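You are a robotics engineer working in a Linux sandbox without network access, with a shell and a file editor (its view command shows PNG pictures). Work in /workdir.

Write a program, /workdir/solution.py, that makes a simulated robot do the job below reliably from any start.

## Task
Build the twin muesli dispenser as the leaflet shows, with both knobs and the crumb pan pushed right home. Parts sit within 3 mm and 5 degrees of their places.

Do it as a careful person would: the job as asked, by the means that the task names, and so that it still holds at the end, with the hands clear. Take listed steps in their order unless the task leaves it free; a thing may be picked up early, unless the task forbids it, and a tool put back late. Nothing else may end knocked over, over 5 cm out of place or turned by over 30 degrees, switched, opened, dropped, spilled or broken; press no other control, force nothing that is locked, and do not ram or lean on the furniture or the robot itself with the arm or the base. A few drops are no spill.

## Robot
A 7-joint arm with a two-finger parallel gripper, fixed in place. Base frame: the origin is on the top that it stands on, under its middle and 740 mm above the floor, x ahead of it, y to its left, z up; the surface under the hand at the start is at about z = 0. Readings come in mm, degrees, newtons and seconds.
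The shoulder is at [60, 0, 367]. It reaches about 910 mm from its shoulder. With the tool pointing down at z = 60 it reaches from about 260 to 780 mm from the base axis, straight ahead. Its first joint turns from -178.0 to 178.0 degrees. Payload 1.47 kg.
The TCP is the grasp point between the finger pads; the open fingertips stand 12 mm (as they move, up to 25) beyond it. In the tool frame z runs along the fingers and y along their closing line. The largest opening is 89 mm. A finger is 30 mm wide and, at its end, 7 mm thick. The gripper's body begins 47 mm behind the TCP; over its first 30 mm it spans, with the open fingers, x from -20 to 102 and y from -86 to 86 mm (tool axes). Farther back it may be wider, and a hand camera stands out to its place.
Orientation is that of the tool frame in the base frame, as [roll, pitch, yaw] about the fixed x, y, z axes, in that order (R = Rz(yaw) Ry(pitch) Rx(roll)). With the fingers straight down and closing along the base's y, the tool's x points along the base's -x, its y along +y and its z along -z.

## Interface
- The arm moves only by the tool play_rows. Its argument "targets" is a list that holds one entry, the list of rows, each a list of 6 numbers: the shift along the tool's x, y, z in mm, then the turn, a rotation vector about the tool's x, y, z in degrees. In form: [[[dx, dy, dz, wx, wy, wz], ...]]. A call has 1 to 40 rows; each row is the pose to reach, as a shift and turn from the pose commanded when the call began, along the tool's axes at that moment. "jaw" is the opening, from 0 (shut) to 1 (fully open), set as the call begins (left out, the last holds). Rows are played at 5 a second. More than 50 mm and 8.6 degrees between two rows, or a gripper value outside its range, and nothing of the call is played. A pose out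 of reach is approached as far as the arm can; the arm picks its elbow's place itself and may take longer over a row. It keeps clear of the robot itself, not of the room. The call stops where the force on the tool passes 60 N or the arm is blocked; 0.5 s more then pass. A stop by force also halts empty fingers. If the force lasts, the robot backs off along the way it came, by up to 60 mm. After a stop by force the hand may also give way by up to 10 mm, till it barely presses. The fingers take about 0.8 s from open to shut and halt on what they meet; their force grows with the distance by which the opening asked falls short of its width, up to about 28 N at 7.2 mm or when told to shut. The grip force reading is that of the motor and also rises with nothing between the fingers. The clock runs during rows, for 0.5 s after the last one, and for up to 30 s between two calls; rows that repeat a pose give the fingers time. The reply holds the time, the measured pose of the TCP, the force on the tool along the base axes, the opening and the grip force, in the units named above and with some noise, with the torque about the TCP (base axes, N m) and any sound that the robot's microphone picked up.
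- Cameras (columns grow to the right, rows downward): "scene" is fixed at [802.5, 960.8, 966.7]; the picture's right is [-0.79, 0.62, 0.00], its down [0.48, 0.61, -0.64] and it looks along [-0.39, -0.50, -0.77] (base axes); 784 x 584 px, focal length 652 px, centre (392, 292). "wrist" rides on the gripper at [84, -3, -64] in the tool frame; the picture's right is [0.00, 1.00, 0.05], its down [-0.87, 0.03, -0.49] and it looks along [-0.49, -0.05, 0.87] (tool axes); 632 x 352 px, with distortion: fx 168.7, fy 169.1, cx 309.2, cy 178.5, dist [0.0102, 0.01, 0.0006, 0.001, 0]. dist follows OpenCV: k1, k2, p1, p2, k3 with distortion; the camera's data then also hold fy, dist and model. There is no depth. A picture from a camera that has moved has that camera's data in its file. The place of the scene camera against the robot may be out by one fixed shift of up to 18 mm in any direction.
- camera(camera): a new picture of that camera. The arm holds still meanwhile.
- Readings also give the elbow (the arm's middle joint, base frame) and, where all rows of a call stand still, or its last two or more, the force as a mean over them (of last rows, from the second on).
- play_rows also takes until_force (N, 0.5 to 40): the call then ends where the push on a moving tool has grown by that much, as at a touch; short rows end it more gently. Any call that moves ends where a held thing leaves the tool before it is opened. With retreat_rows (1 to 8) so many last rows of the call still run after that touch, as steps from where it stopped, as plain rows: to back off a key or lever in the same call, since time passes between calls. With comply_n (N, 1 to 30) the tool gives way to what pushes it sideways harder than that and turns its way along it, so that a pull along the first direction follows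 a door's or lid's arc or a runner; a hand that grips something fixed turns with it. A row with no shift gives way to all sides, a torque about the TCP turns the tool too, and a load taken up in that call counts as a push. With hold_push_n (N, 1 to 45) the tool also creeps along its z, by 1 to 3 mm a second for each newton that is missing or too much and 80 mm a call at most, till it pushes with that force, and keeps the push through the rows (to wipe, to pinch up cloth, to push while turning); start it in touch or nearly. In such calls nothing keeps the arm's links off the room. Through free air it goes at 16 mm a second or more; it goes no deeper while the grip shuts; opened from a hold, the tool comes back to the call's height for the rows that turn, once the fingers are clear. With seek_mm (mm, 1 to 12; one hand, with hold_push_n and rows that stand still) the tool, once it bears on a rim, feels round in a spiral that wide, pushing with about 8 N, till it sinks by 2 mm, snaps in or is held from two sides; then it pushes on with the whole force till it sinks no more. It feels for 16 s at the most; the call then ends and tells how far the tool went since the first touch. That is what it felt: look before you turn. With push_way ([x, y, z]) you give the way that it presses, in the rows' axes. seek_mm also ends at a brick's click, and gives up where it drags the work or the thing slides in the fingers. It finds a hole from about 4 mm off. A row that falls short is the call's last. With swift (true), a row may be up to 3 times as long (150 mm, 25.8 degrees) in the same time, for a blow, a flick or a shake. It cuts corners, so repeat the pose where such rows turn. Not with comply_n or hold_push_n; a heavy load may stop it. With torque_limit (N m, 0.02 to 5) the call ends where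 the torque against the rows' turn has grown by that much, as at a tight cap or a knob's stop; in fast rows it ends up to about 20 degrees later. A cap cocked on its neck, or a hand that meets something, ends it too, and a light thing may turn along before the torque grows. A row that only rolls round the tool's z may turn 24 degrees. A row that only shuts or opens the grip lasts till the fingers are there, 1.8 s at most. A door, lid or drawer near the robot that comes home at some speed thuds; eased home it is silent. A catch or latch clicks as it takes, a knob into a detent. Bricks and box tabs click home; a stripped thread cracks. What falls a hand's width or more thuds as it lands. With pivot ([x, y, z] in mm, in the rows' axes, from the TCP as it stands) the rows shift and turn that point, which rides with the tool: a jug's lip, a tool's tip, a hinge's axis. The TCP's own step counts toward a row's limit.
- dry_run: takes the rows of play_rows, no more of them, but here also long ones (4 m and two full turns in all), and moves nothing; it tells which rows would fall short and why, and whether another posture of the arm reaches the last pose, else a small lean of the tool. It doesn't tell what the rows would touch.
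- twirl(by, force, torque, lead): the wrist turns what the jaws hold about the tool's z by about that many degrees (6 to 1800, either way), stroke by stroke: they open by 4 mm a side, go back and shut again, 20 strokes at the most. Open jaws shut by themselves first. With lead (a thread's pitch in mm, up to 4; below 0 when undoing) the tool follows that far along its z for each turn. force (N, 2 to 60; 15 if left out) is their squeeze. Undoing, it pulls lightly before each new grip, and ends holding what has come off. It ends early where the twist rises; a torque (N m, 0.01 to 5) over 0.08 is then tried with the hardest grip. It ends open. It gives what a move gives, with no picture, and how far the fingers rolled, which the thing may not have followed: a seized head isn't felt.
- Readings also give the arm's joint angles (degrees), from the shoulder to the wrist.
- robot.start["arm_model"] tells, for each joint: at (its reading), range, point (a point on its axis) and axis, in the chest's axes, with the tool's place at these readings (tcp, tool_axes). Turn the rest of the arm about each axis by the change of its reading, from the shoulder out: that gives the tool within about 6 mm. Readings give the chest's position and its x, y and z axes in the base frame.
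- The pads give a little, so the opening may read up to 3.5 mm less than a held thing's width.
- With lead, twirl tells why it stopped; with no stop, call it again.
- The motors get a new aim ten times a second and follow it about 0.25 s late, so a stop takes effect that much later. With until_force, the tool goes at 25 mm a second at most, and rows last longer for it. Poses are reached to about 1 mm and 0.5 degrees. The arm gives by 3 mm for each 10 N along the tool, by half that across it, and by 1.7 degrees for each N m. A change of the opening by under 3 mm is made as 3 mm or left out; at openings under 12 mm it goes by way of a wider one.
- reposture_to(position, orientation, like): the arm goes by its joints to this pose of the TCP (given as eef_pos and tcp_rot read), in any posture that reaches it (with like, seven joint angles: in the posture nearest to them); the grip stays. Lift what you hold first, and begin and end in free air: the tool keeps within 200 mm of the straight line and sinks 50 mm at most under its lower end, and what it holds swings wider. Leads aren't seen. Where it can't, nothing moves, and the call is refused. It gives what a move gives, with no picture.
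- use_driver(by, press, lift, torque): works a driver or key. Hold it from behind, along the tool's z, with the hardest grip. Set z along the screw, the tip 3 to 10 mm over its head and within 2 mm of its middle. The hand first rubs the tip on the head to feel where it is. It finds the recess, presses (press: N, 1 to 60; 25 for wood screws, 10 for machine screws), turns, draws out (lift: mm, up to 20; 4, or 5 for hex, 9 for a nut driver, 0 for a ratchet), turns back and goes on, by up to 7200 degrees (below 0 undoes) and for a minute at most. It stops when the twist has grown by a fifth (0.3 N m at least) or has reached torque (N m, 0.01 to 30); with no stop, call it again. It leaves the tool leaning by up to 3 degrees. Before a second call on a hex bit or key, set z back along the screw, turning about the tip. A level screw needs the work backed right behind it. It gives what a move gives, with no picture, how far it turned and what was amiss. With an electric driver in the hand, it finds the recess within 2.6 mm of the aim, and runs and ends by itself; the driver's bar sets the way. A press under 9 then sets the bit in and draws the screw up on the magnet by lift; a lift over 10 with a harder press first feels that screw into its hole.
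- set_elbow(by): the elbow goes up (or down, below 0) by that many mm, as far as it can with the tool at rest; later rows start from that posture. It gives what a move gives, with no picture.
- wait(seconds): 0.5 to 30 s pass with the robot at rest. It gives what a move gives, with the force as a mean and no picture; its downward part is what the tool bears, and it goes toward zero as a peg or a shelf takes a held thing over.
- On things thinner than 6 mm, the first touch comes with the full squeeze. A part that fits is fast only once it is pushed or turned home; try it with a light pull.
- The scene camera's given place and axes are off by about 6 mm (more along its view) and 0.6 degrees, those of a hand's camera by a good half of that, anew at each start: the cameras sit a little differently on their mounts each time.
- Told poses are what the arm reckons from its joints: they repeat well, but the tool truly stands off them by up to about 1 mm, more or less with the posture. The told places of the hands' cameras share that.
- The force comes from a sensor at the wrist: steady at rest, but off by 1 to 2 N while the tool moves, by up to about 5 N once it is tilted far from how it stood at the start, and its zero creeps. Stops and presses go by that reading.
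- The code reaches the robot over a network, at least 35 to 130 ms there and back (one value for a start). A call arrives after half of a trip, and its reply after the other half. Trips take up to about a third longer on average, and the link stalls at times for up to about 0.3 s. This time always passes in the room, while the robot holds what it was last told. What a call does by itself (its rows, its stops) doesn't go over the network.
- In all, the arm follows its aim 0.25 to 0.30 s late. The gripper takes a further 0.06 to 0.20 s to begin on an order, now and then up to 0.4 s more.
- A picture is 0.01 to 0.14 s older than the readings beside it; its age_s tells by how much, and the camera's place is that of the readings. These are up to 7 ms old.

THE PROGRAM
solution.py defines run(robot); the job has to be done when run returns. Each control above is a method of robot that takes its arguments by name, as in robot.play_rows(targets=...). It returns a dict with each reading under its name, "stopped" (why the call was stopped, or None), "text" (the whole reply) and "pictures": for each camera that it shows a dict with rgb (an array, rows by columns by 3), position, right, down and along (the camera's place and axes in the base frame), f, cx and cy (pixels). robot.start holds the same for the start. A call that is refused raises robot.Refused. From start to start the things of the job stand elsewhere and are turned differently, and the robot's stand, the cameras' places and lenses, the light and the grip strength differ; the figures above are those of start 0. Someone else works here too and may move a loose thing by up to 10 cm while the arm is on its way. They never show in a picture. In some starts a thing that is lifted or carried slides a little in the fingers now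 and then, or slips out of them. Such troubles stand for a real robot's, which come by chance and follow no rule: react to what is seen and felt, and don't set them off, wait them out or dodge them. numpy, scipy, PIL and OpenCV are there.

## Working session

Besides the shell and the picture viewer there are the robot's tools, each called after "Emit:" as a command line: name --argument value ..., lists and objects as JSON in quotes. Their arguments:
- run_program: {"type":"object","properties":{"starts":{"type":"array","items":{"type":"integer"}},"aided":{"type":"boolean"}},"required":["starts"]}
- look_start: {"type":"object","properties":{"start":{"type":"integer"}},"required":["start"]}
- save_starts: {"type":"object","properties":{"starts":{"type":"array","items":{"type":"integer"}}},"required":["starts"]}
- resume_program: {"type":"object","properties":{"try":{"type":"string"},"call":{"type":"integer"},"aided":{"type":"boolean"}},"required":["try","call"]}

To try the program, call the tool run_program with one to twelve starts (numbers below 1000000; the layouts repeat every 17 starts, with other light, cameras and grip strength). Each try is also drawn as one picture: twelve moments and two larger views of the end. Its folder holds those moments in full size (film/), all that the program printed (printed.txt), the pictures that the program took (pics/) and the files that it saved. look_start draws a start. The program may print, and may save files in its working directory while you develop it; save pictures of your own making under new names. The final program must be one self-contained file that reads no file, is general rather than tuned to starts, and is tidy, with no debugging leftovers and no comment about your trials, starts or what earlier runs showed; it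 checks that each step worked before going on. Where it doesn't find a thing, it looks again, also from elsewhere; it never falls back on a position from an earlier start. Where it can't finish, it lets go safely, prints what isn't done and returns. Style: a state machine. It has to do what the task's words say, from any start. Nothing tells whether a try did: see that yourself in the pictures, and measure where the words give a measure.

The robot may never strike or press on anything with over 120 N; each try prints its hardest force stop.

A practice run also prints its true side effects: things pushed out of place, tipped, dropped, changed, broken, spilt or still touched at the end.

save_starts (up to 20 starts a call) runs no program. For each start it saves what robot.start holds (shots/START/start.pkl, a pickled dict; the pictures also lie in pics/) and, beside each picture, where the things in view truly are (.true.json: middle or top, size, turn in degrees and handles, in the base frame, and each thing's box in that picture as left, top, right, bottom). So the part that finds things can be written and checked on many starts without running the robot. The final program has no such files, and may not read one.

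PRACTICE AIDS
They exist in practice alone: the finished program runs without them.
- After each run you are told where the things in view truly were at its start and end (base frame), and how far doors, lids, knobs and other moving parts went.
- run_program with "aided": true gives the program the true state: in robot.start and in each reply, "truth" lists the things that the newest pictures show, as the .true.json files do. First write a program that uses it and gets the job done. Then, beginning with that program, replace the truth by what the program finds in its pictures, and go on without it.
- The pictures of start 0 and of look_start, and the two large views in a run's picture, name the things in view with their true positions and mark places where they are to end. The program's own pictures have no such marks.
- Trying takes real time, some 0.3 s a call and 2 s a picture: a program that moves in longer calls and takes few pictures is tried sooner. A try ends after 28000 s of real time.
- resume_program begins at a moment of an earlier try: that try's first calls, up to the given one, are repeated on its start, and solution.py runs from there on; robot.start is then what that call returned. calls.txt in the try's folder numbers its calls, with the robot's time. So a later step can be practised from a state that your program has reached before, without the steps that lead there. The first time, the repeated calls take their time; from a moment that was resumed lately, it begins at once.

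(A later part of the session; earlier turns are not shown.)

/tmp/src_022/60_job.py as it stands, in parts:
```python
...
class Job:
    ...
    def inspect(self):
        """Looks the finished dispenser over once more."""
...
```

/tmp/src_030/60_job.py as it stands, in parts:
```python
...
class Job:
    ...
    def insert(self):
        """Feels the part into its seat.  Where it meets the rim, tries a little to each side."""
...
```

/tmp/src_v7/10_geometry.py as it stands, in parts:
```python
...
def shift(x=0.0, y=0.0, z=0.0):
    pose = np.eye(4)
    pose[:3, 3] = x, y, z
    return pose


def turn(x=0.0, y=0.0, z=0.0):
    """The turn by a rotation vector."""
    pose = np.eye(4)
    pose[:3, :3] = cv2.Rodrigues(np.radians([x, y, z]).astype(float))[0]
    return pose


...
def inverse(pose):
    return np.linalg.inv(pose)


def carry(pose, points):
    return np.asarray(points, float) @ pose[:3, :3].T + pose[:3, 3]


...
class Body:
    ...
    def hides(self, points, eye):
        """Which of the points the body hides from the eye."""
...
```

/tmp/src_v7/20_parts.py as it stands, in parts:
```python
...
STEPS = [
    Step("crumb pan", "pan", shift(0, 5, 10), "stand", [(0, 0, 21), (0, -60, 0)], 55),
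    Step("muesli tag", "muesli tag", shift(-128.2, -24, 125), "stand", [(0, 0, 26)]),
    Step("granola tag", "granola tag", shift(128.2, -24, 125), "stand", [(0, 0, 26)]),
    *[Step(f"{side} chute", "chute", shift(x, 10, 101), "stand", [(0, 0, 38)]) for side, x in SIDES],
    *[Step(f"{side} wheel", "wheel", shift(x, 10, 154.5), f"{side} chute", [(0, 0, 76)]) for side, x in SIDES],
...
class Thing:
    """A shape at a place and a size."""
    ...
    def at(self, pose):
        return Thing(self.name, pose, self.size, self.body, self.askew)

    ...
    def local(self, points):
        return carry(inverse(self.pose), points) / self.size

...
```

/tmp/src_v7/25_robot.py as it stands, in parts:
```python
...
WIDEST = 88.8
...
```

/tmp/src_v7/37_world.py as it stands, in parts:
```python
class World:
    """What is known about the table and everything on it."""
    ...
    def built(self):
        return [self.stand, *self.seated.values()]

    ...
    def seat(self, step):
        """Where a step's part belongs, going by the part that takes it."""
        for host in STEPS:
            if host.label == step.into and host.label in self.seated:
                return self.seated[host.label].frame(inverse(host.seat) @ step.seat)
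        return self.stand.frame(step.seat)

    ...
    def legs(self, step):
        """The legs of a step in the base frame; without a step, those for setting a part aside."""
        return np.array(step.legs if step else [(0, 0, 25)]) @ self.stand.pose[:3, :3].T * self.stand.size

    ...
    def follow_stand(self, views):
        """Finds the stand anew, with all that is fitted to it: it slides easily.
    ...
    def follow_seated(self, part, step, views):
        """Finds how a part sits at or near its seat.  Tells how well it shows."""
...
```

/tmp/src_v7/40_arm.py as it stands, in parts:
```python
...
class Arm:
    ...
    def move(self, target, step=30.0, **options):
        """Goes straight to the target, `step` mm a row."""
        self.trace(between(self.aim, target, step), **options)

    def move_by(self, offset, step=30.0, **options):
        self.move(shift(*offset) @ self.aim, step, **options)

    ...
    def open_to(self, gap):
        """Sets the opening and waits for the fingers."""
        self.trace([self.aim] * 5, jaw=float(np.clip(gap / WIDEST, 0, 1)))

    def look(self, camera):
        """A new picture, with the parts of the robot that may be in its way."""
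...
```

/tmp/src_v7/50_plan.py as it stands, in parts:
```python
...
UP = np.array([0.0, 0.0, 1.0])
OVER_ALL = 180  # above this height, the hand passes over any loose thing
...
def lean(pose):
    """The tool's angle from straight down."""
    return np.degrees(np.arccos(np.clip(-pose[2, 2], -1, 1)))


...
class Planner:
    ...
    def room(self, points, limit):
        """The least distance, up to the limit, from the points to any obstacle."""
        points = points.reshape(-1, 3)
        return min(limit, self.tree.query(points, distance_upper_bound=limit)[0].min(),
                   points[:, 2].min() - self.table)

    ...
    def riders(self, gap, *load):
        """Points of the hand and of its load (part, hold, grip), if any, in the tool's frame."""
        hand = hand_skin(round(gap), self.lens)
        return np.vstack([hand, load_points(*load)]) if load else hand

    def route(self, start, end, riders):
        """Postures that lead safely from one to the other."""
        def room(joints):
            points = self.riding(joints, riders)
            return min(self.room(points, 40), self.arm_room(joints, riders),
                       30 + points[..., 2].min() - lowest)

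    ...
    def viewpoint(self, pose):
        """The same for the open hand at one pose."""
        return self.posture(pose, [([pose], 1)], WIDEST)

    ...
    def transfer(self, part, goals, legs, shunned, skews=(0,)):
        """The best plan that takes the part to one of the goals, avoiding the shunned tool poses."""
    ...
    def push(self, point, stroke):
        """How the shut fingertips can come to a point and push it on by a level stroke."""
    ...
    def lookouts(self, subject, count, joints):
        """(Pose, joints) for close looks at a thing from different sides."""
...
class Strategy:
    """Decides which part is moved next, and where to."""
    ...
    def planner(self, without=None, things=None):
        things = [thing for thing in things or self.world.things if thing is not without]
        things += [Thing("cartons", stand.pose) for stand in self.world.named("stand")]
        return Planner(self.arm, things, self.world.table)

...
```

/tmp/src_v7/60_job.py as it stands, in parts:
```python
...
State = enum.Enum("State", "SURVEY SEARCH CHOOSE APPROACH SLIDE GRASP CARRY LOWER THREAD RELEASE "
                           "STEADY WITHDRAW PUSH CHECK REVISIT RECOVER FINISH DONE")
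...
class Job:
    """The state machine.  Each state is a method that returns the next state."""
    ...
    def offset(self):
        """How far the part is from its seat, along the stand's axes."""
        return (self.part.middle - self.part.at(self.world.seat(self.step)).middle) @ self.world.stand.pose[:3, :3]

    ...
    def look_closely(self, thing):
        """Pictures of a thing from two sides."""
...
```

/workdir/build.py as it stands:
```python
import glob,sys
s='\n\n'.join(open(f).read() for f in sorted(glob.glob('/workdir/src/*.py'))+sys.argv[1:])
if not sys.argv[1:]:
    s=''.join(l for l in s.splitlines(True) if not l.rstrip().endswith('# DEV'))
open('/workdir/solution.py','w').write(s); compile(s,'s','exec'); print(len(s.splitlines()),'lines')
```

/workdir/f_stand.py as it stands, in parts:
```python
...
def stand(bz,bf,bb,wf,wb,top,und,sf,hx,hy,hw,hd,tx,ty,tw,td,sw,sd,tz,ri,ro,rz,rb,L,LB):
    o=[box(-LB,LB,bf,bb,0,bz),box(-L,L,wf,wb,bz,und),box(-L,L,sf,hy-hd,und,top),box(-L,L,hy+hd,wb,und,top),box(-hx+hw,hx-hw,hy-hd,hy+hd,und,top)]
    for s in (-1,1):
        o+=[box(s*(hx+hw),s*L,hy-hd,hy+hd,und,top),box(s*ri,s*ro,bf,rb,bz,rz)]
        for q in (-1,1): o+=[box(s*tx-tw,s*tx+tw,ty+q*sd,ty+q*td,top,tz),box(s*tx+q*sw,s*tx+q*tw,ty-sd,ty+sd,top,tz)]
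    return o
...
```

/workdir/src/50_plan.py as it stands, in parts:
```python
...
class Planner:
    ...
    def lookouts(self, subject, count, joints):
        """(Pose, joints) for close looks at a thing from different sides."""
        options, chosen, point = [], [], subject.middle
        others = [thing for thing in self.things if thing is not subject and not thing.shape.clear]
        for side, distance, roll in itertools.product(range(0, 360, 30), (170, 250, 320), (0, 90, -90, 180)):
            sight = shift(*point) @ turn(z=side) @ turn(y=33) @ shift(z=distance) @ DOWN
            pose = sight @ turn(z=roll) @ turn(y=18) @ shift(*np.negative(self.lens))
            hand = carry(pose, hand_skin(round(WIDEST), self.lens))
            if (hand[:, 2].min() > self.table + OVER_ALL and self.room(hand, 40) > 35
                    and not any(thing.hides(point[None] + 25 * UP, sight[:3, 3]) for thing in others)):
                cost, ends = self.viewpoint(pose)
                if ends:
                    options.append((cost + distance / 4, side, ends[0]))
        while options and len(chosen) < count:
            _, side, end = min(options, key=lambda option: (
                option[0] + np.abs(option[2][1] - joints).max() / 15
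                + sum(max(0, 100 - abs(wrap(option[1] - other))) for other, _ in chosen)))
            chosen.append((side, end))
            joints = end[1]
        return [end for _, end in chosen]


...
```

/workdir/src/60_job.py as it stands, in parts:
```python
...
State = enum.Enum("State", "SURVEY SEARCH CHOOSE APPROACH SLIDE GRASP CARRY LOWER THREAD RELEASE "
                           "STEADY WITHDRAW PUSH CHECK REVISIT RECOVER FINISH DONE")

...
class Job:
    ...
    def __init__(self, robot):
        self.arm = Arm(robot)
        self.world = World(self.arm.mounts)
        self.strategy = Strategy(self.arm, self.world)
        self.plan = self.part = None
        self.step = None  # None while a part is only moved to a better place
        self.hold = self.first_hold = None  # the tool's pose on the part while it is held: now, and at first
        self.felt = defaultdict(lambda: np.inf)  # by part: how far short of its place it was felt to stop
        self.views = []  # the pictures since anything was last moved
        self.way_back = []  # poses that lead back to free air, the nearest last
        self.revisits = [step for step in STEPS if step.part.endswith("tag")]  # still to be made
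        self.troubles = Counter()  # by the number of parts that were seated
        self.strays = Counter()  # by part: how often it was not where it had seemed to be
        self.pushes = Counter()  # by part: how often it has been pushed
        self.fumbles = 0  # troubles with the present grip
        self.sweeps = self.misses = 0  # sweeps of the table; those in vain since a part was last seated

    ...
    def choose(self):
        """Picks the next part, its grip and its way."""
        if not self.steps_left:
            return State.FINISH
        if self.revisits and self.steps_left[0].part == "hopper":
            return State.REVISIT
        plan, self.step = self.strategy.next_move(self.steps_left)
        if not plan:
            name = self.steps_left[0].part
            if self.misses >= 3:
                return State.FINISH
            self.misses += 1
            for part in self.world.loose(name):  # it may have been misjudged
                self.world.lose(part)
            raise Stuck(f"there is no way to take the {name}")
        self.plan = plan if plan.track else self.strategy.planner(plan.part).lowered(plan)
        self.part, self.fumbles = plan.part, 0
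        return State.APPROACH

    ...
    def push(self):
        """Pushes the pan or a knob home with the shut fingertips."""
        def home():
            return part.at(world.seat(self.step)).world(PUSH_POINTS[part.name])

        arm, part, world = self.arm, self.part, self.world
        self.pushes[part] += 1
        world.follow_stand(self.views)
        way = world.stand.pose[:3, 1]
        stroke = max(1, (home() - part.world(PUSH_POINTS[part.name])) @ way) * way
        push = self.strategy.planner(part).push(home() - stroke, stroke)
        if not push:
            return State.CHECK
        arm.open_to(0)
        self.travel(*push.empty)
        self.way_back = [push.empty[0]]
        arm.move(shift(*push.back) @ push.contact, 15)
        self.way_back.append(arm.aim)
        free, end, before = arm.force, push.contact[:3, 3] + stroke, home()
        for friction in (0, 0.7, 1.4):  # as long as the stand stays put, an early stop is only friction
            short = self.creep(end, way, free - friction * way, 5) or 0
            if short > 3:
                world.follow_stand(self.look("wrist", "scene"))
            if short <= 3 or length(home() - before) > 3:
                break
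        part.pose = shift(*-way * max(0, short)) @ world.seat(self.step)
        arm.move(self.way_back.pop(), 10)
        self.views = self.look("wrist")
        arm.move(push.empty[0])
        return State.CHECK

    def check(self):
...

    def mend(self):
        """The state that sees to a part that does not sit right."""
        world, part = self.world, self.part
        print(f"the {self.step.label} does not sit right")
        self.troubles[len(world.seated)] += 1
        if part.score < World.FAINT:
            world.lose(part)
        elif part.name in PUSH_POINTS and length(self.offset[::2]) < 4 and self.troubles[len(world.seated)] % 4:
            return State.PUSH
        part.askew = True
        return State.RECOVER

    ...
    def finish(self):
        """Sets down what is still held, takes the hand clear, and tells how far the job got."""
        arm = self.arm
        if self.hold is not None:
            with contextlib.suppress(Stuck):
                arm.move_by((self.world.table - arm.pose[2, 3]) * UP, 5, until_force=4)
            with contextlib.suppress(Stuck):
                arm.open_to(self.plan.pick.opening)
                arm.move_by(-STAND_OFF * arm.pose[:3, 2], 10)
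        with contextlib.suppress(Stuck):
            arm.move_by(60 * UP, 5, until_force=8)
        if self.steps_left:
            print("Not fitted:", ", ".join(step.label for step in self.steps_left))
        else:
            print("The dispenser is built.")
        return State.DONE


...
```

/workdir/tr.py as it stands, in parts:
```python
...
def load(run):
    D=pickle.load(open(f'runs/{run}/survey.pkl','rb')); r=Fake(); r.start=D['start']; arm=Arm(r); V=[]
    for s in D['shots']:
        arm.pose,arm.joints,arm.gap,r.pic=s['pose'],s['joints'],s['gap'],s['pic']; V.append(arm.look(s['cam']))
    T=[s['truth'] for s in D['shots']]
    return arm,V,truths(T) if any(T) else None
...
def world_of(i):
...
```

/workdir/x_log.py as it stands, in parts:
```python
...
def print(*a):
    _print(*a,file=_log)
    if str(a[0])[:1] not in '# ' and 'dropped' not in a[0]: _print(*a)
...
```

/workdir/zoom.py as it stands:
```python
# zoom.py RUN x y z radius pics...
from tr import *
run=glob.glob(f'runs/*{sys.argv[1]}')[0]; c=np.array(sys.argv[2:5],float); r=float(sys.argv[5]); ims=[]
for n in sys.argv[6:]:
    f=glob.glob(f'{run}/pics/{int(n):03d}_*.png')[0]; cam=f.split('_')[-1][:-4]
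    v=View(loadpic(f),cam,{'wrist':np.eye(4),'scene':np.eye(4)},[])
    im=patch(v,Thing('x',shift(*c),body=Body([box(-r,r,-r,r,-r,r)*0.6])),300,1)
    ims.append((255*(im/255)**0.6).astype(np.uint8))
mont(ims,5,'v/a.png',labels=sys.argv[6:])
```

```bash
cd /workdir; export OMP_NUM_THREADS=1 OPENBLAS_NUM_THREADS=1; cat tr.py | head -60; cat > t_168.py <<'E'
from tr import *
import json,os
run='runs/074_start168'
T={int(l.split()[0]):l.split() for l in open(run+'/calls.txt') if l.split()[0].isdigit()}
cams=[n for n in T if T[n][3]=='camera']
P=sorted(glob.glob(f"{run}/pics/*.json"),key=lambda f:int(os.path.basename(f).split('_')[0]))[2:]
S=shift(335,-142.7,-6)@turn(z=33)
last=0
for n,f in zip(cams,P):
    if 760<float(T[n][1])<1230:
        j=json.load(open(f))
        seq=''.join(T[k][3][0] for k in range(last+1,n))
        print(seq if len(seq)<8 else f"{seq.count('r')}r+{seq.count('p')}p", n,T[n][1],os.path.basename(f)[:-5], carry(inverse(S),j['position']).round() if 'wrist' in f else '',end='\n' if 'scene' in f else ' | ')
    last=n
E
python3 t_168.py
```

```text
from dev import *
NAMES={'crumb pan':'pan','paddle wheel':'wheel','portion knob':'knob','hopper lid':'lid','dispenser stand':'stand','parts rest':'rest','hopper holder':'holder'}
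def true_thing(t,size):
    n=NAMES.get(t['name'],t['name'])
    if n not in SHAPES: return None
    R=turn(z=t['yaw'])
    if n=='leaflet': size=t['size'][0]/443
    if n=='hopper' and t['tilt']>45:
        h=t['foot_top_z'][1]-t['foot_top_z'][0]; R=R@(turn(x=-90) if h<98*size else turn(y=90))
    if n=='holder' and t['tilt']>100: R=R@DOWN
    return Thing(n,shift(*t['centre'])@R@shift(*-SHAPES[n].body.middle*size),size)
def truths(lists):
    T={}
    for l in lists:
        for t in l or []: T[(t['name'],round(t['centre'][0]/30),round(t['centre'][1]/30))]=t
    size=[t for t in T.values() if 'stand' in t['name']][0]['size'][0]/320
    out=[]
    for t in T.values():
        x=true_thing(t,size)
        if x and not any(o.name==x.name and length(o.middle-x.middle)<10 for o in out): out.append(x)
    return out
class Fake:
    def camera(s,camera): return dict(pictures={camera:s.pic})
def load(run):
    D=pickle.load(open(f'runs/{run}/survey.pkl','rb')); r=Fake(); r.start=D['start']; arm=Arm(r); V=[]
    for s in D['shots']:
        arm.pose,arm.joints,arm.gap,r.pic=s['pose'],s['joints'],s['gap'],s['pic']; V.append(arm.look(s['cam']))
    T=[s['truth'] for s in D['shots']]
    return arm,V,truths(T) if any(T) else None
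def err(t,T):
    c=[x for x in T if x.name==t.name]
    if not c: return np.full(3,999.),999
    x=min(c,key=lambda x:length(x.middle-t.middle))
    return t.middle-x.middle,min(apart(t.pose@w,x.pose)[1] for w in t.shape.twins)
def loadw(run):
    arm,V,T=load(run); L,m=pickle.load(open(f'runs/{run}/world.pkl','rb')); arm.mounts.update(m)
    w=World(arm.mounts); w.things=[Thing(*x) for x in L]; w.stand=w.things[0]; return arm,V,T,w
def patch(v,t,size=150,pad=1.25):
    p=v.project(t.middle)[0]; r=max(length(v.project(t.world(t.body.corners))[0]-p).max()*pad,8); k=size/2/r
    return cv2.warpAffine(v.rgb[:,:,::-1],np.array([[k,0,size/2-k*p[0]],[0,k,size/2-k*p[1]]]),(size,size),flags=cv2.INTER_CUBIC)
def topview(things,centre,half=260,size=420,extra=()):
    im=np.full((size,size,3),255,np.uint8); k=size/2/half
    P=lambda p:np.rint(np.stack([(p[:,1]-centre[1])*k+size/2,(p[:,0]-centre[0])*k+size/2],1)).astype(np.int32)
    col=dict(chute=(0,0,220),wheel=(220,80,0),hopper=(180,180,0),rest=(0,150,200),holder=(0,150,200),hand=(0,160,0))
    for t in [PEDESTAL,*things,*extra]:
        for s in t.body.solids: cv2.polylines(im,[cv2.convexHull(P(t.world(s)))],True,col.get(t.name,(60,60,60)),1,cv2.LINE_AA)
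    cv2.circle(im,tuple(map(int,P(np.array([[60.,0]]))[0])),int(50*k),(0,0,0),2); return im
def world_of(i):
    g=sorted(glob.glob(f'runs/*_start{i}/survey.pkl'))
    if g: arm,V,T=load(g[0].split('/')[1])
    else:
        r=Fake(); r.start=pickle.load(open(f'runs/021_start{i+34}/log.pkl','rb'))['start']; arm=Arm(r)
        T=[Thing(*x) for x in pickle.load(open(f'runs/021_start{i+34}/world.pkl','rb'))[0]]
    st=[t for t in T if t.name=='stand'][0]
    for t in T:
        if i%17==8 and t.name=='hopper' and t.pose[2,2]<.5: t.pose=shift(*t.middle)@HALF_TURN@shift(*-t.middle)@t.pose
    if not any(t.name=='leaflet' for t in T): T.append(Thing('leaflet',st.pose@shift(378,289),1))
    return arm,T,st
prrp 505 777.1 533_wrist [-318.  -84.  245.] |  506 777.2 534_scene 
p 508 782.9 536_wrist [-318.  -85.  133.] | ppppp 514 790.0 542_wrist [-319.  -83.   78.] | ppprrr 521 801.1 549_wrist [ 40.   3. 328.] |  522 801.1 550_scene 
p 524 804.9 552_wrist [ 40.   3. 284.] |  525 804.9 553_scene 
0r+24p 550 831.9 578_wrist [ 55.   3. 259.] | p 552 833.1 580_wrist [ 54.   3. 292.] |  553 833.2 581_scene 
rrp 557 848.8 585_wrist [-229. -315.  270.] |  558 848.9 586_scene 
p 560 854.4 588_wrist [-229. -315.  162.] | pppp 565 860.5 593_wrist [-230. -314.  107.] | pppr 570 869.5 598_wrist [  65. -185.  281.] |  571 869.6 599_scene 
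p 573 875.0 601_wrist [  65. -183.  236.] |  574 875.1 602_scene 
0r+21p 596 896.8 624_wrist [  64. -126.  238.] |  597 896.9 625_scene 
pp 600 901.6 628_wrist [  64. -126.  293.] | p 602 902.6 630_wrist [  65. -128.  322.] |  603 902.6 631_scene 
r 605 904.9 633_wrist [108. -88. 295.] | r 607 907.7 635_wrist [115.  73. 295.] |  608 907.8 636_scene 
rrp 612 918.0 640_wrist [ 221. -317.  270.] |  613 918.0 641_scene 
p 615 923.6 643_wrist [ 221. -317.  162.] | pppp 620 929.6 648_wrist [ 219. -317.  106.] |  621 929.8 649_scene 
ppprr 627 942.4 655_wrist [ -67. -187.  281.] |  628 942.5 656_scene 
p 630 946.3 658_wrist [ -66. -187.  236.] |  631 946.4 659_scene 
0r+30p 662 978.7 690_wrist [ -66. -133.  237.] |  663 978.7 691_scene 
pp 666 983.3 694_wrist [ -66. -132.  292.] | 1r+16p 684 1003.2 712_wrist [ -71. -178.  222.] | p 686 1004.4 714_wrist [ -71. -177.  282.] |  687 1004.5 715_scene 
r 689 1007.3 717_wrist [-25. -87. 293.] | rrrrrr 696 1018.3 724_wrist [-160.    0.  292.] |  697 1018.4 725_scene 
rrrp 702 1029.8 730_wrist [211. -25. 323.] |  703 1029.9 731_scene 
pppppp 710 1039.1 738_wrist [212. -26. 238.] | 0r+16p 727 1058.5 755_wrist [211. -27. 239.] | p 729 1061.7 757_wrist [211. -27. 295.] | p 731 1062.9 759_wrist [212. -26. 323.] |  732 1063.0 760_scene 
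rrrp 737 1072.0 765_wrist [-213.  -20.  323.] |  738 1072.1 766_scene 
pppppp 745 1081.3 773_wrist [-212.  -20.  238.] | 0r+17p 763 1101.4 791_wrist [-212.  -21.  239.] | p 765 1103.8 793_wrist [-212.  -20.  294.] | p 767 1104.8 795_wrist [-213.  -19.  324.] |  768 1104.9 796_scene 
rrrp 773 1114.7 801_wrist [390.  16. 311.] |  774 1114.8 802_scene 
p 776 1126.2 804_wrist [390.  16. 211.] |  777 1126.4 805_scene 
ppppp 783 1139.9 811_wrist [398. -23. 173.] |  784 1140.1 812_scene 
ppp 788 1154.0 816_wrist [399. -21. 447.] |  789 1154.1 817_scene 
rr 792 1165.0 820_wrist [ 50.  46. 374.] |  793 1165.1 821_scene 
p 795 1174.8 823_wrist [ 52.  47. 329.] |  796 1174.8 824_scene 
0r+15p 812 1203.8 840_wrist [ 89.  49. 341.] | p 814 1205.0 842_wrist [ 89.  47. 371.] |  815 1205.1 843_scene 
rrrrp 821 1215.3 849_wrist [-444.   41.  304.] |  822 1215.3 850_scene 
p 824 1217.8 852_wrist [-444.   41.  274.] | ppppp 830 1224.9 858_wrist [-445.   41.  219.] | 
```

```bash
cd /workdir; export OMP_NUM_THREADS=1 OPENBLAS_NUM_THREADS=1; python3 zoom.py 074_start168 402 -124 145 75 601 624 628 630 633 635 636 656 714 715 717 724 730 738 757; cat t_kn.py | head -40; cat src/30_vision.py
```

```text
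from rp import *
R=Replay(sys.argv[1])
for n,l,tr in R.L['creeps']:
    if l and ('knob' in l or 'pan' in l): print(n,l,' | '.join(f"{x[1]:.1f}({x[0]:.1f},{x[2]:.1f}) F{x[3]:.1f},{x[4]:.1f},{x[5]:.1f}" for x in tr[-14:]))
last=None
for n,x in R.shots.items():
    if x['step'] and 'knob' in x['step']:
        T=[(t['name'].split()[-1][:2],t['centre'],t['yaw'],t['tilt']) for t in x['truth'] or [] if t['name'].split()[-1] in('knob','wheel','stand','chute') and t['centre'][2]>60]
        if x['cam']=='scene' or x['state'] in('withdraw',): print(n,x['state'],x['cam'][0],*[f"{a}{[int(v) for v in b]}{c:.0f}/{d}" for a,b,c,d in T]) if T!=last else 0
        last=T
# --------------------------------------------------------------------------
# Pictures and edge fitting
# --------------------------------------------------------------------------

# Colours, by the logs of red over green, of blue over green, and of green over its surroundings.
HUES = {
    "red": lambda red, blue, light: ramp(red, 0.4, 0.7) * ramp(red + 2 * blue, -0.1, 0.3),
    "blue": lambda red, blue, light: ramp(blue - red, 0.45, 0.8) * ramp(blue, 0.05, 0.2),
    "green": lambda red, blue, light: ramp(-red, 0.05, 0.25) * ramp(-blue, 0.1, 0.35),
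    "orange": lambda red, blue, light: ramp(red, 0.25, 0.6) * ramp(-blue, 0.2, 0.5),
    "wood": lambda red, blue, light: ramp(red, -0.02, 0.08) * ramp(-blue, 0.1, 0.25),
    "dark": lambda red, blue, light: ramp(-light, 0.15, 0.6) * 0.45,
}


def sample(image, pixels):
    """Bilinear values of an image at an array of pixels of any shape."""
    flat = pixels.reshape(-1, 2).astype(np.float32)
    padded = np.vstack([flat, np.zeros((-len(flat) % 1024 or 1024, 2), np.float32)])
    values = cv2.remap(image, padded.reshape(-1, 1024, 2), None, cv2.INTER_LINEAR,
                       borderMode=cv2.BORDER_REPLICATE)
    return values.reshape(len(padded), -1)[:len(flat)].reshape(pixels.shape[:-1] + image.shape[2:])


def ramp(values, start, end):
    return np.clip((values - start) / (end - start), 0, 1)


class View:
    """One picture.  `mounts` holds the corrections to the cameras' told places."""

    SLANTS = 12

    def __init__(self, picture, camera, mounts, robot_parts):
        self.camera, self.mounts, self.robot_parts = camera, mounts, robot_parts
        self.told = placed(picture["position"], [picture["right"], picture["down"], picture["along"]])
        self.focal = picture["f"]
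        self.lens = np.array([(self.focal, 0, picture["cx"]),
                              (0, picture.get("fy", self.focal), picture["cy"]), (0, 0, 1)], float)
        self.extent = picture["rgb"].shape[1::-1]
        maps = cv2.initUndistortRectifyMap(self.lens, np.array(picture.get("dist", [0] * 5), float),
                                           None, self.lens, self.extent, cv2.CV_32FC1)
        self.rgb = cv2.remap(np.ascontiguousarray(picture["rgb"], np.uint8), *maps, cv2.INTER_CUBIC,
                             borderMode=cv2.BORDER_REPLICATE)
        self.tone = cv2.GaussianBlur(np.sqrt((self.rgb + np.float32(10)) * 255), (0, 0), 0.55)
        self.hues, self.source = {}, None

    @property
    def eye(self):
        return (self.told @ self.mounts[self.camera])[:3, 3]

    @property
    def matrix(self):
        return self.lens @ inverse(self.told @ self.mounts[self.camera])[:3]

    def project(self, points):
        """The points' pixels, and which of them lie in the picture."""
        rays = carry(self.matrix, points)
        pixels = rays[..., :2] / np.maximum(rays[..., 2:], 1.0)
        inside = ((pixels > 5) & (pixels + 6 < self.extent)).all(-1) & (rays[..., 2] > 15)
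        return pixels, inside & (length(pixels - self.lens[:2, 2]) < 1.5 * self.focal)

    def sees(self, points, things):
        """Which points are in the picture and hidden neither by the robot nor by the things."""
        seen = self.project(points)[1]
        for blocker in [*things, *self.robot_parts]:
            if seen.any() and not (blocker.shape and blocker.shape.clear):
                seen[seen] = ~blocker.hides(points[seen], self.eye)
        return seen

    def detail(self, points):
        """Pixels per mm at these points."""
        return self.focal / length(points - self.eye)

    def edge_points(self, thing, others=()):
        """Indices, pixels and pixel normals of the thing's edge points that are in sight."""
        outline = thing.shape.outline
        index = np.flatnonzero(outline.showing(thing.local(self.eye)))
        points = thing.world(outline.points[index])
        pixels = self.project(points)[0]
        along = self.project(thing.world(outline.points[index] + outline.ways[index]))[0] - pixels
        seen = length(along) > 0.3 * self.detail(points)
        seen &= self.sees(points, [thing, *(other for other in others if other is not thing)])
        return index[seen], pixels[seen], unit(along[seen]) @ [[0, 1], [-1, 0]]

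    def hue(self, name):
        """How well each pixel has this colour, from 0 to 255."""
        if name not in self.hues:
            logs = 2 * np.log(self.tone)
            chroma = logs[..., ::2] - logs[..., 1:2]
            red, blue = np.moveaxis(chroma - np.median(chroma[::8, ::8], (0, 1)), -1, 0)
            light = logs[..., 1] - cv2.blur(logs[..., 1], (61, 61))
            self.hues[name] = (255 * HUES[name](red, blue, light)).astype(np.uint8)
        return self.hues[name]

    def hue_near(self, name, points):
        """How well the best patch close to each point has this colour, from 0 to 1."""
        patches = cv2.dilate(cv2.blur(self.hue(name), (5, 5)), np.ones((15, 15), np.uint8))
        return sample(patches, self.project(points)[0]) / 255

    def lines(self):
        """For each slant, how clearly an edge runs that way through each pixel (0 to 255)."""
        x, y = np.meshgrid(*[np.arange(-4.0, 5)] * 2)
        slopes = []
        for angle in np.arange(self.SLANTS) * np.pi / self.SLANTS:
            along, across = x * np.cos(angle) + y * np.sin(angle), y * np.cos(angle) - x * np.sin(angle)
            kernel = across * np.exp(-along**2 / 8 - across**2 / 0.9)
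            slope = cv2.filter2D(self.tone, -1, kernel / np.sum(kernel * across))
            slopes.append(np.sqrt(cv2.transform(slope * slope, np.ones((1, 3)))))
        steepest = np.max(slopes, 0)
        grain = np.clip(3 * np.percentile(steepest[::4, ::4], 35), 1.5, 4)
        noise = np.maximum(grain, 2 * cv2.erode(steepest, np.ones((9, 9), np.uint8)))  # shadows fade slowly
        return np.array([
            255 * slope**2 / (slope**2 + noise**2) * (slope > 0.88 * steepest)
            * (slope > 0.75 * cv2.dilate(slope, np.ones((3, 3), np.uint8))) for slope in slopes], np.uint8)

    def near_lines(self):
        """The same, widened by some pixels and less what mere clutter would give."""
        wide = [cv2.GaussianBlur(cv2.dilate(lines, np.ones((3, 3), np.uint8)), (0, 0), 1.3)
                for lines in self.lines]
        return np.array([(lines - 0.6 * cv2.blur(lines, (21, 21))) / 2 for lines in wide], np.int8)

    def cells(self, columns, rows, right, down):
        """The flat indices into `lines` for edges that run (right, down) at these pixels."""
        slants = cv2.phase(right, down).reshape(right.shape) * np.float32(self.SLANTS / np.pi) + 0.5
        width, height = self.extent
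        index = slants.astype(np.int32) % self.SLANTS * height + np.clip(rows + 0.5, 0, height - 1).astype(np.int32)
        return index * width + np.clip(columns + 0.5, 0, width - 1).astype(np.int32)

    def edge_strength(self, pixels, normals):
        """How clearly an edge runs through or right beside each pixel, from 0 to 1."""
        columns, rows = np.moveaxis(pixels + np.multiply.outer((-0.6, 0, 0.6), normals), -1, 0)
        return self.lines.take(self.cells(columns, rows, -normals[:, 1], normals[:, 0].copy())).max(0) / 255

    def glare(self, pixels):
        """How washed out the picture is around each pixel, from 0 to 1."""
        around = sample(self.rgb, pixels + np.array([[(-2, -2)], [(-2, 2)], [(2, -2)], [(2, 2)]]))
        return ramp(around.min((0, 2)), 225, 248)

    def without(self, things):
        """A copy in which the edges of these things count for little."""
        known = np.zeros(self.lines.shape, np.uint8)
        for thing in things:
            index, _, normals = self.edge_points(thing, things)
            if len(index):
                outline, share = thing.shape.outline, np.linspace(-0.5, 0.5, 15)[:, None, None]
                points = outline.points[index] + share * outline.ways[index] * outline.spans[index, None]
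                columns, rows = np.moveaxis(self.project(thing.world(points))[0], -1, 0)
                known.put(self.cells(columns, rows, -normals[:, 1], normals[:, 0].copy()), 1)
        known |= np.roll(known, 1, 0) | np.roll(known, -1, 0)
        known = np.array([cv2.dilate(layer, np.ones((3, 3), np.uint8)) for layer in known], bool)
        rest = copy.copy(self)
        rest.source = self
        rest.lines = np.where(known, np.minimum(self.lines, 70), self.lines)
        rest.near_lines = np.where(known, np.minimum(self.near_lines, 15), self.near_lines)
        return rest

    def nearest_edges(self, pixels, normals, reach):
        """Per pixel: how far along its normal the likeliest edge is, and how clear (0 to 1)."""
        across = np.arange(-np.ceil(reach) - 1.5, np.ceil(reach) + 1.6, 0.5)
        tangents = normals @ [[0, 1], [-1, 0]]
        grid = (pixels[:, None, None] + across[:, None, None] * normals[:, None, None]
                + np.arange(-3, 3.1, 1.5)[:, None] * tangents[:, None, None])
        profile = sample(self.tone, grid).mean(2)
        slope = length(profile[:, 2:] - profile[:, :-2])
        before, here, after = slope[:, :-2], slope[:, 1:-1], slope[:, 2:]
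        offsets = across[2:-2] + 0.25 * (after - before) / np.maximum(2 * here - before - after, 1e-3)
        floor = np.maximum(3.0, 0.3 * cv2.dilate(slope, np.ones((1, 13), np.uint8))[:, 1:-1])
        clear = np.where((here >= before) & (here > after), here**2 / (here**2 + floor**2), 0)
        best = np.argmax(clear * np.exp(-(offsets / reach) ** 2), 1)
        rows = np.arange(len(pixels))
        return np.clip(offsets[rows, best], -2 * reach, 2 * reach), clear[rows, best]


def fit_edges(pairs, others, apply, spreads, reaches):
    """Draws the edges of (thing, view) pairs onto those in the pictures.

    `apply(values)` sets the unknowns, `spreads` says how far each may be off,
    and `reaches` lists the search width in pixels for each round.
    """
    steps = np.diag(np.array(spreads, float))[np.flatnonzero(spreads)]
    amounts = np.zeros(len(steps))
    for reach in reaches:
        apply(amounts @ steps)
        matches, errors, weights = [], [], []
        for thing, view in pairs:
            index, pixels, normals = view.edge_points(thing, others)
            if len(index):
                offsets, clear = view.nearest_edges(pixels, normals, reach)
                matches.append((thing, view, index, pixels, normals))
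                errors.append(offsets)
                weights.append(clear**2)
        if not matches:
            break
        errors, weights, columns = np.concatenate(errors), np.concatenate(weights), []
        weights /= max(1, weights.sum() / 40 / len(matches))  # points on one edge err alike
        for step in steps:
            apply(amounts @ steps + step * 1e-3)
            columns.append(np.concatenate([
                np.sum((view.project(thing.world(thing.shape.outline.points[index]))[0] - pixels)
                       * normals, 1) for thing, view, index, pixels, normals in matches]) * 1e3)
        slopes, change = np.column_stack(columns), np.zeros(len(steps))
        for _ in range(4):
            robust = weights / (1 + ((errors - slopes @ change) / (0.4 * reach)) ** 2) ** 2
            change = np.linalg.solve(slopes.T * robust @ slopes + np.eye(len(steps)),
                                     slopes.T * robust @ errors - amounts)
        amounts = amounts + change
    apply(amounts @ steps)
```

View /workdir/v/a.png

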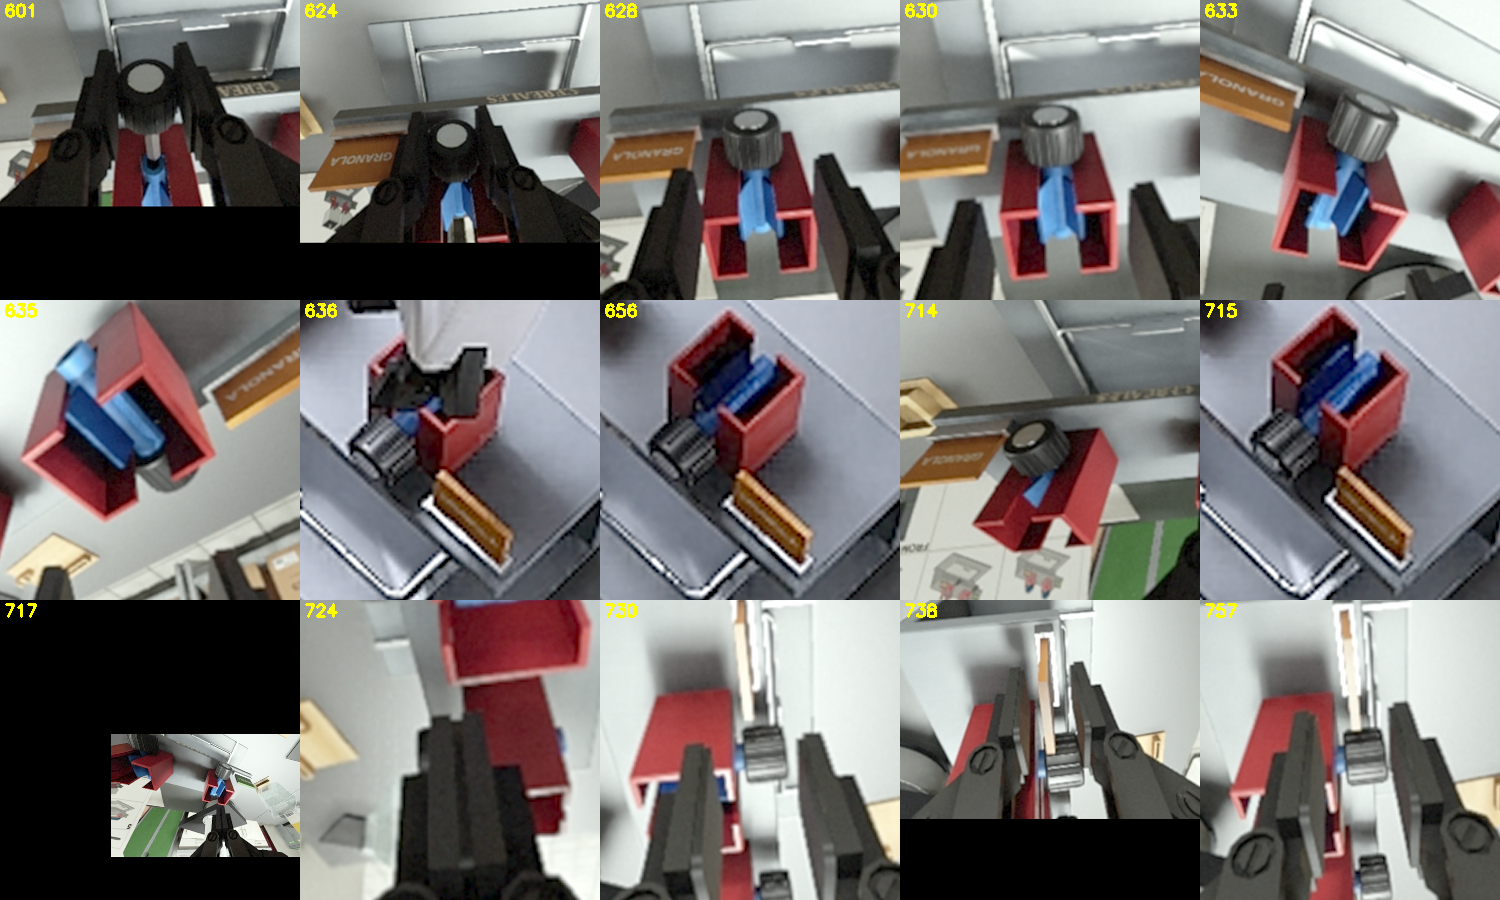

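```bash
cd /workdir; export OMP_NUM_THREADS=1 OPENBLAS_NUM_THREADS=1; sed -i 's/760<float(T\[n\]\[1\])<1230/1200<float(T[n][1])<1500/' t_168.py; python3 t_168.py; L=$(ls runs/074_start168/pics | grep 'scene.png' | cut -d_ -f1 | awk '$1>=760' | head -20 | tr '\n' ' '); echo $L; python3 zoom.py 074_start168 402 -124 145 90 $L
```

```text
0r+15p 812 1203.8 840_wrist [ 89.  49. 341.] | p 814 1205.0 842_wrist [ 89.  47. 371.] |  815 1205.1 843_scene 
rrrrp 821 1215.3 849_wrist [-444.   41.  304.] |  822 1215.3 850_scene 
p 824 1217.8 852_wrist [-444.   41.  274.] | ppppp 830 1224.9 858_wrist [-445.   41.  219.] | ppprrrr 838 1239.8 866_wrist [152.  46. 459.] |  839 1239.8 867_scene 
p 841 1249.9 869_wrist [153.  45. 414.] |  842 1250.0 870_scene 
0r+14p 857 1280.7 885_wrist [157.  47. 442.] | p 859 1281.8 887_wrist [153.  46. 472.] |  860 1281.8 888_scene 
rrrrp 866 1297.7 894_wrist [-366.  -92.  270.] |  867 1297.8 895_scene 
p 869 1303.1 897_wrist [-367.  -93.  165.] | ppp 873 1308.2 901_wrist [-367.  -92.  110.] | ppprrr 880 1321.6 908_wrist [152.   6. 492.] |  881 1321.7 909_scene 
p 883 1325.5 911_wrist [152.   6. 446.] |  884 1325.5 912_scene 
0r+16p 901 1344.8 929_wrist [154.   6. 480.] | p 903 1345.8 931_wrist [152.   6. 510.] |  904 1345.9 932_scene 
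rrp 908 1354.3 936_wrist [ 478. -188.  304.] |  909 1354.4 937_scene 
p 911 1359.9 939_wrist [ 478. -189.  196.] | pp 914 1364.0 942_wrist [ 489. -214.  148.] | ppprr 920 1375.9 948_wrist [-49.  35. 528.] |  921 1376.0 949_scene 
p 923 1379.9 951_wrist [-48.  34. 483.] |  924 1380.0 952_scene 
0r+14p 939 1397.0 967_wrist [-63.  11. 510.] | p 941 1398.1 969_wrist [-63.  11. 541.] |  942 1398.1 970_scene 
760 766 796 802 805 812 817 821 824 843 850 867 870 888 895 909 912 932 937 949
```

View /workdir/v/a.png

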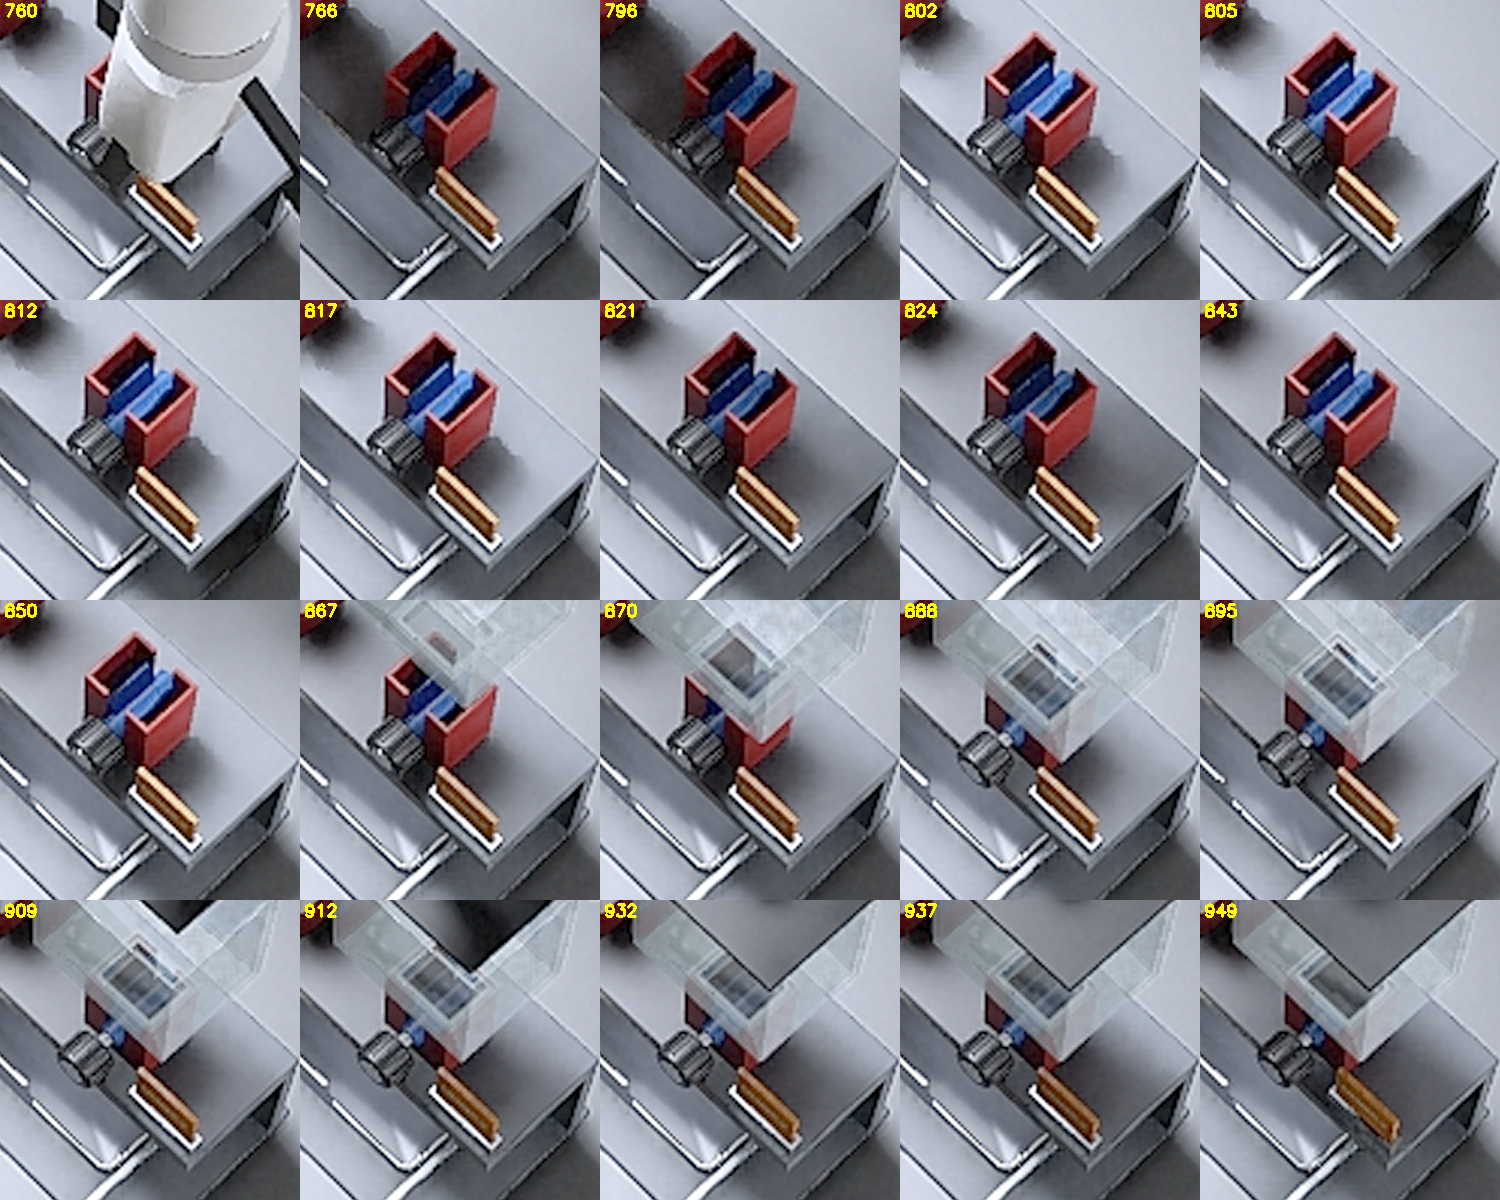

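```bash
cd /workdir; export OMP_NUM_THREADS=1 OPENBLAS_NUM_THREADS=1
cat > /tmp/e.py <<'E'
import sys; sys.path.insert(0,'/workdir'); from ed import *
sub(JOB,'"STEADY WITHDRAW PUSH CHECK REVISIT RECOVER FINISH DONE")','"STEADY WITHDRAW PUSH CHECK REVISIT INSPECT RECOVER FINISH DONE")')
sub(JOB,'''        self.troubles = Counter()  # by the number''','''        self.doubts = [step for step in STEPS if step.part == "knob"]  # still to be seen home at the end
        self.inspections = Counter()  # by label: how often that has been tried
        self.troubles = Counter()  # by the number''')
sub(JOB,'''        if not self.steps_left:
            return State.FINISH
        if self.revisits''','''        if not self.steps_left:
            return State.INSPECT
        if self.revisits''')
sub(JOB,'''        self.pushes[part] += 1
''','''        after = State.CHECK if self.steps_left else State.INSPECT
        self.pushes[part] += 1
''')
sub(JOB,'''        if not push:
            return State.CHECK
''','''        if not push:
            return after
''')
sub(JOB,'''        arm.move(push.empty[0])
        return State.CHECK
''','''        arm.move(push.empty[0])
        return after
''')
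sub(JOB,'''    def mend(self):
''','''    def inspect(self):
        """Looks at a knob again, since fitting the hoppers may have shaken it out."""
        world, due = self.world, [step for step in self.doubts if self.inspections[step.label] < 3]
        if not due:
            return State.FINISH
        step = self.step = due[0]
        knob = self.part = world.seated[step.label]
        self.inspections[step.label] += 1
        self.arm.open_to(WIDEST)
        self.views = self.look_closely(knob.at(knob.pose @ shift(y=-30)))  # at its head
        world.follow_stand(self.views)
        shows = world.follow_seated(knob, step, self.views) > World.FAINT
        short, last = -self.offset[1] if shows else 30, self.inspections[step.label] == 3
        knob.pose = world.seat(step) @ shift(y=-short)
        if short < (3 if last else 2):
            self.doubts.remove(step)
        return State.PUSH if step in self.doubts and not last else State.INSPECT

    def mend(self):
''')
sub(JOB,'''        else:
            print("The dispenser is built.")''','''        elif self.doubts:
            print("Not seen to be right home:", ", ".join(step.label for step in self.doubts))
        else:
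            print("The dispenser is built.")''')
sub(PLAN,'''        others = [thing for thing in self.things if thing is not subject and not thing.shape.clear]
''','''        others = [thing for thing in self.things if thing is not subject]
''')
sub(PLAN,'''            if (hand[:, 2].min() > self.table + OVER_ALL and self.room(hand, 40) > 35
                    and not any(thing.hides(point[None] + 25 * UP, sight[:3, 3]) for thing in others)):
                cost, ends = self.viewpoint(pose)
                if ends:
                    options.append((cost + distance / 4, side, ends[0]))
''','''            if hand[:, 2].min() > self.table + OVER_ALL and self.room(hand, 40) > 35:
                clear = [thing.shape.clear for thing in others if thing.hides(point[None] + 25 * UP, sight[:3, 3])]
                cost, ends = self.viewpoint(pose) if all(clear) else (0, None)
                if ends:
                    options.append((cost + distance / 4 + 100 * len(clear), side, ends[0]))
''')
E
python3 /tmp/e.py; python3 build.py
cat > t_insp.py <<'E'
from tr import *
import time
for i in map(int,sys.argv[1:]):
    arm,T,st=world_of(i); w=World(arm.mounts); w.stand=st
    w.things=[st]+[t for t in T if t is not st and not t.shape.grips]
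    for s in STEPS:
        p=Thing(s.part,w.seat(s),st.size); w.seated[s.label]=p; w.things.append(p)
    S=Strategy(arm,w); t=time.time(); o=[]
    lid=w.seated['left lid']; J=S.planner(lid).transfer(lid,[lid.pose],w.legs(STEPS[-2]),[]).put.empty[1]
    for s in STEPS:
        if s.part!='knob': continue
        k=w.seated[s.label]; P=S.planner()
        for pose,j in P.lookouts(k.at(k.pose@shift(y=-30)),2,J):
            r=P.route(J,j,P.riders(WIDEST)); o.append(f"{(st.local(carry(pose,arm.lens))-s.seat[:3,3]).round().astype(int).tolist()}{'r%d'%len(r) if r else 'NOROUTE'}"); J=j if r else J
        way=st.pose[:3,1]; P=S.planner(k); p=P.push(k.world((0,0,0))-10*way,10*way)
        if p:
            r=P.route(J,p.empty[1],P.riders(0)); o.append(f"PUSH c{p.cost:.0f} lean{lean(p.contact):.0f} {'r%d'%len(r) if r else 'NOROUTE'} |")
        else: o.append('NOPUSH |')
    print(i,*o,'%.0fs'%(time.time()-t))
E
(timeout 150 python3 -u t_insp.py 0 1 2 3 4 5 6 7 8 > a.txt 2>&1 &) ; timeout 150 python3 -u t_insp.py 9 10 11 12 13 14 15 16 > b.txt 2>&1; sleep 6; cat a.txt b.txt
```

```text
2554 lines
0 [14, -125, 205]r2 [-132, -7, 205]r1 PUSH c17 lean30 r2 | [14, -125, 205]r2 [-169, -11, 262]r2 PUSH c17 lean30 r2 | 6s
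1 [55, -69, 143]r2 [-136, -8, 210]r2 PUSH c17 lean30 r2 | [55, -69, 143]r2 [-111, -74, 210]r1 PUSH c17 lean30 r1 | 4s
2 [119, -72, 218]r1 [-126, -59, 218]r1 PUSH c16 lean30 r1 | [81, -48, 148]r1 [-77, -114, 218]r1 PUSH c17 lean30 r1 | 2s
3 [-62, -63, 143]r2 [101, -85, 210]r1 PUSH c16 lean30 r1 | [-62, -63, 143]r1 [69, -56, 143]r1 PUSH c17 lean30 r1 | 2s
4 [85, -112, 221]r1 [-143, -11, 221]r2 PUSH c17 lean30 r2 | [15, -139, 221]r2 [-183, -15, 283]r2 PUSH c18 lean30 r2 | 3s
5 [-10, -130, 210]r1 [174, -6, 269]r2 PUSH c15 lean30 r2 | [-10, -130, 210]r2 [136, -4, 210]r1 PUSH c16 lean30 r1 | 10s
6 [74, -94, 195]r1 [-126, -5, 195]r1 PUSH c16 lean30 r2 | [74, -94, 195]r1 [-102, -66, 195]r1 PUSH c17 lean30 r1 | 2s
7 [68, -64, 149]r2 [-137, -32, 219]r2 PUSH c16 lean30 r2 | [68, -64, 149]r2 [-100, -96, 219]r1 PUSH c17 lean30 r1 | 3s
8 [17, -132, 214]r2 [-138, -11, 214]r1 PUSH c17 lean30 r2 | [-111, -78, 214]r3 [84, -105, 214]r1 PUSH c17 lean30 r1 | 3s
9 [123, -63, 216]r1 [-120, -67, 216]r1 PUSH c16 lean30 r1 | [72, -115, 216]r1 [-120, -67, 216]r1 PUSH c17 lean30 r1 | 2s
10 [0, -125, 203]r2 [-132, 7, 203]r1 PUSH c15 lean30 r1 | [-114, -59, 203]r1 [132, 7, 203]r3 PUSH c17 lean30 r3 | 8s
11 [71, -113, 212]r1 [-138, 3, 212]r1 PUSH c16 lean30 r2 | [71, -113, 212]r1 [-118, -65, 212]r1 PUSH c17 lean30 r1 | 2s
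12 [115, -80, 220]r1 [-131, -53, 220]r1 PUSH c17 lean30 r1 | [57, -127, 220]r1 [-131, -53, 220]r1 PUSH c17 lean30 r1 | 2s
13 [-68, -50, 138]r3 [85, -93, 202]r1 PUSH c16 lean30 r1 | [23, -122, 202]r1 [-165, -22, 259]r1 PUSH c17 lean30 r1 | 2s
14 [62, -58, 138]r2 [-128, -25, 203]r2 PUSH c16 lean30 r2 | [62, -58, 138]r2 [-95, -84, 203]r1 PUSH c17 lean30 r1 | 3s
15 [-10, -134, 215]r2 [178, -7, 275]r2 PUSH c16 lean30 r2 | [61, -120, 215]r2 [-126, -56, 215]r1 PUSH c17 lean30 r1 | 10s
16 [85, -101, 210]r2 [-107, -79, 210]r1 PUSH c17 lean30 r1 | [-50, -121, 210]r1 [162, -59, 269]r2 PUSH c18 lean30 r2 | 3s
```

```bash
cd /workdir; cat > x_insp.py <<'E'
# ---- DEV: one side only, with the knob left short
STEPS[:]=[s for s in STEPS if s.label.startswith('right')]
_thread=Job.thread
def thread(s):
    r=_thread(s); s.arm.move_by(-9*s.world.stand.pose[:3,1],3); s.felt[s.part]=0; return r
Job.thread=thread
_check=Job.check
def check(s):
    if s.step and s.part.name=='knob':
        s.world.follow_stand(s.look('wrist','scene'))
        s.part.pose,s.part.views,s.world.seated[s.step.label]=s.world.seat(s.step),[],s.part; return State.CHOOSE
    return _check(s)
Job.check=check
E
python3 build.py x_log.py x_insp.py
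```

```text
2687 lines
```

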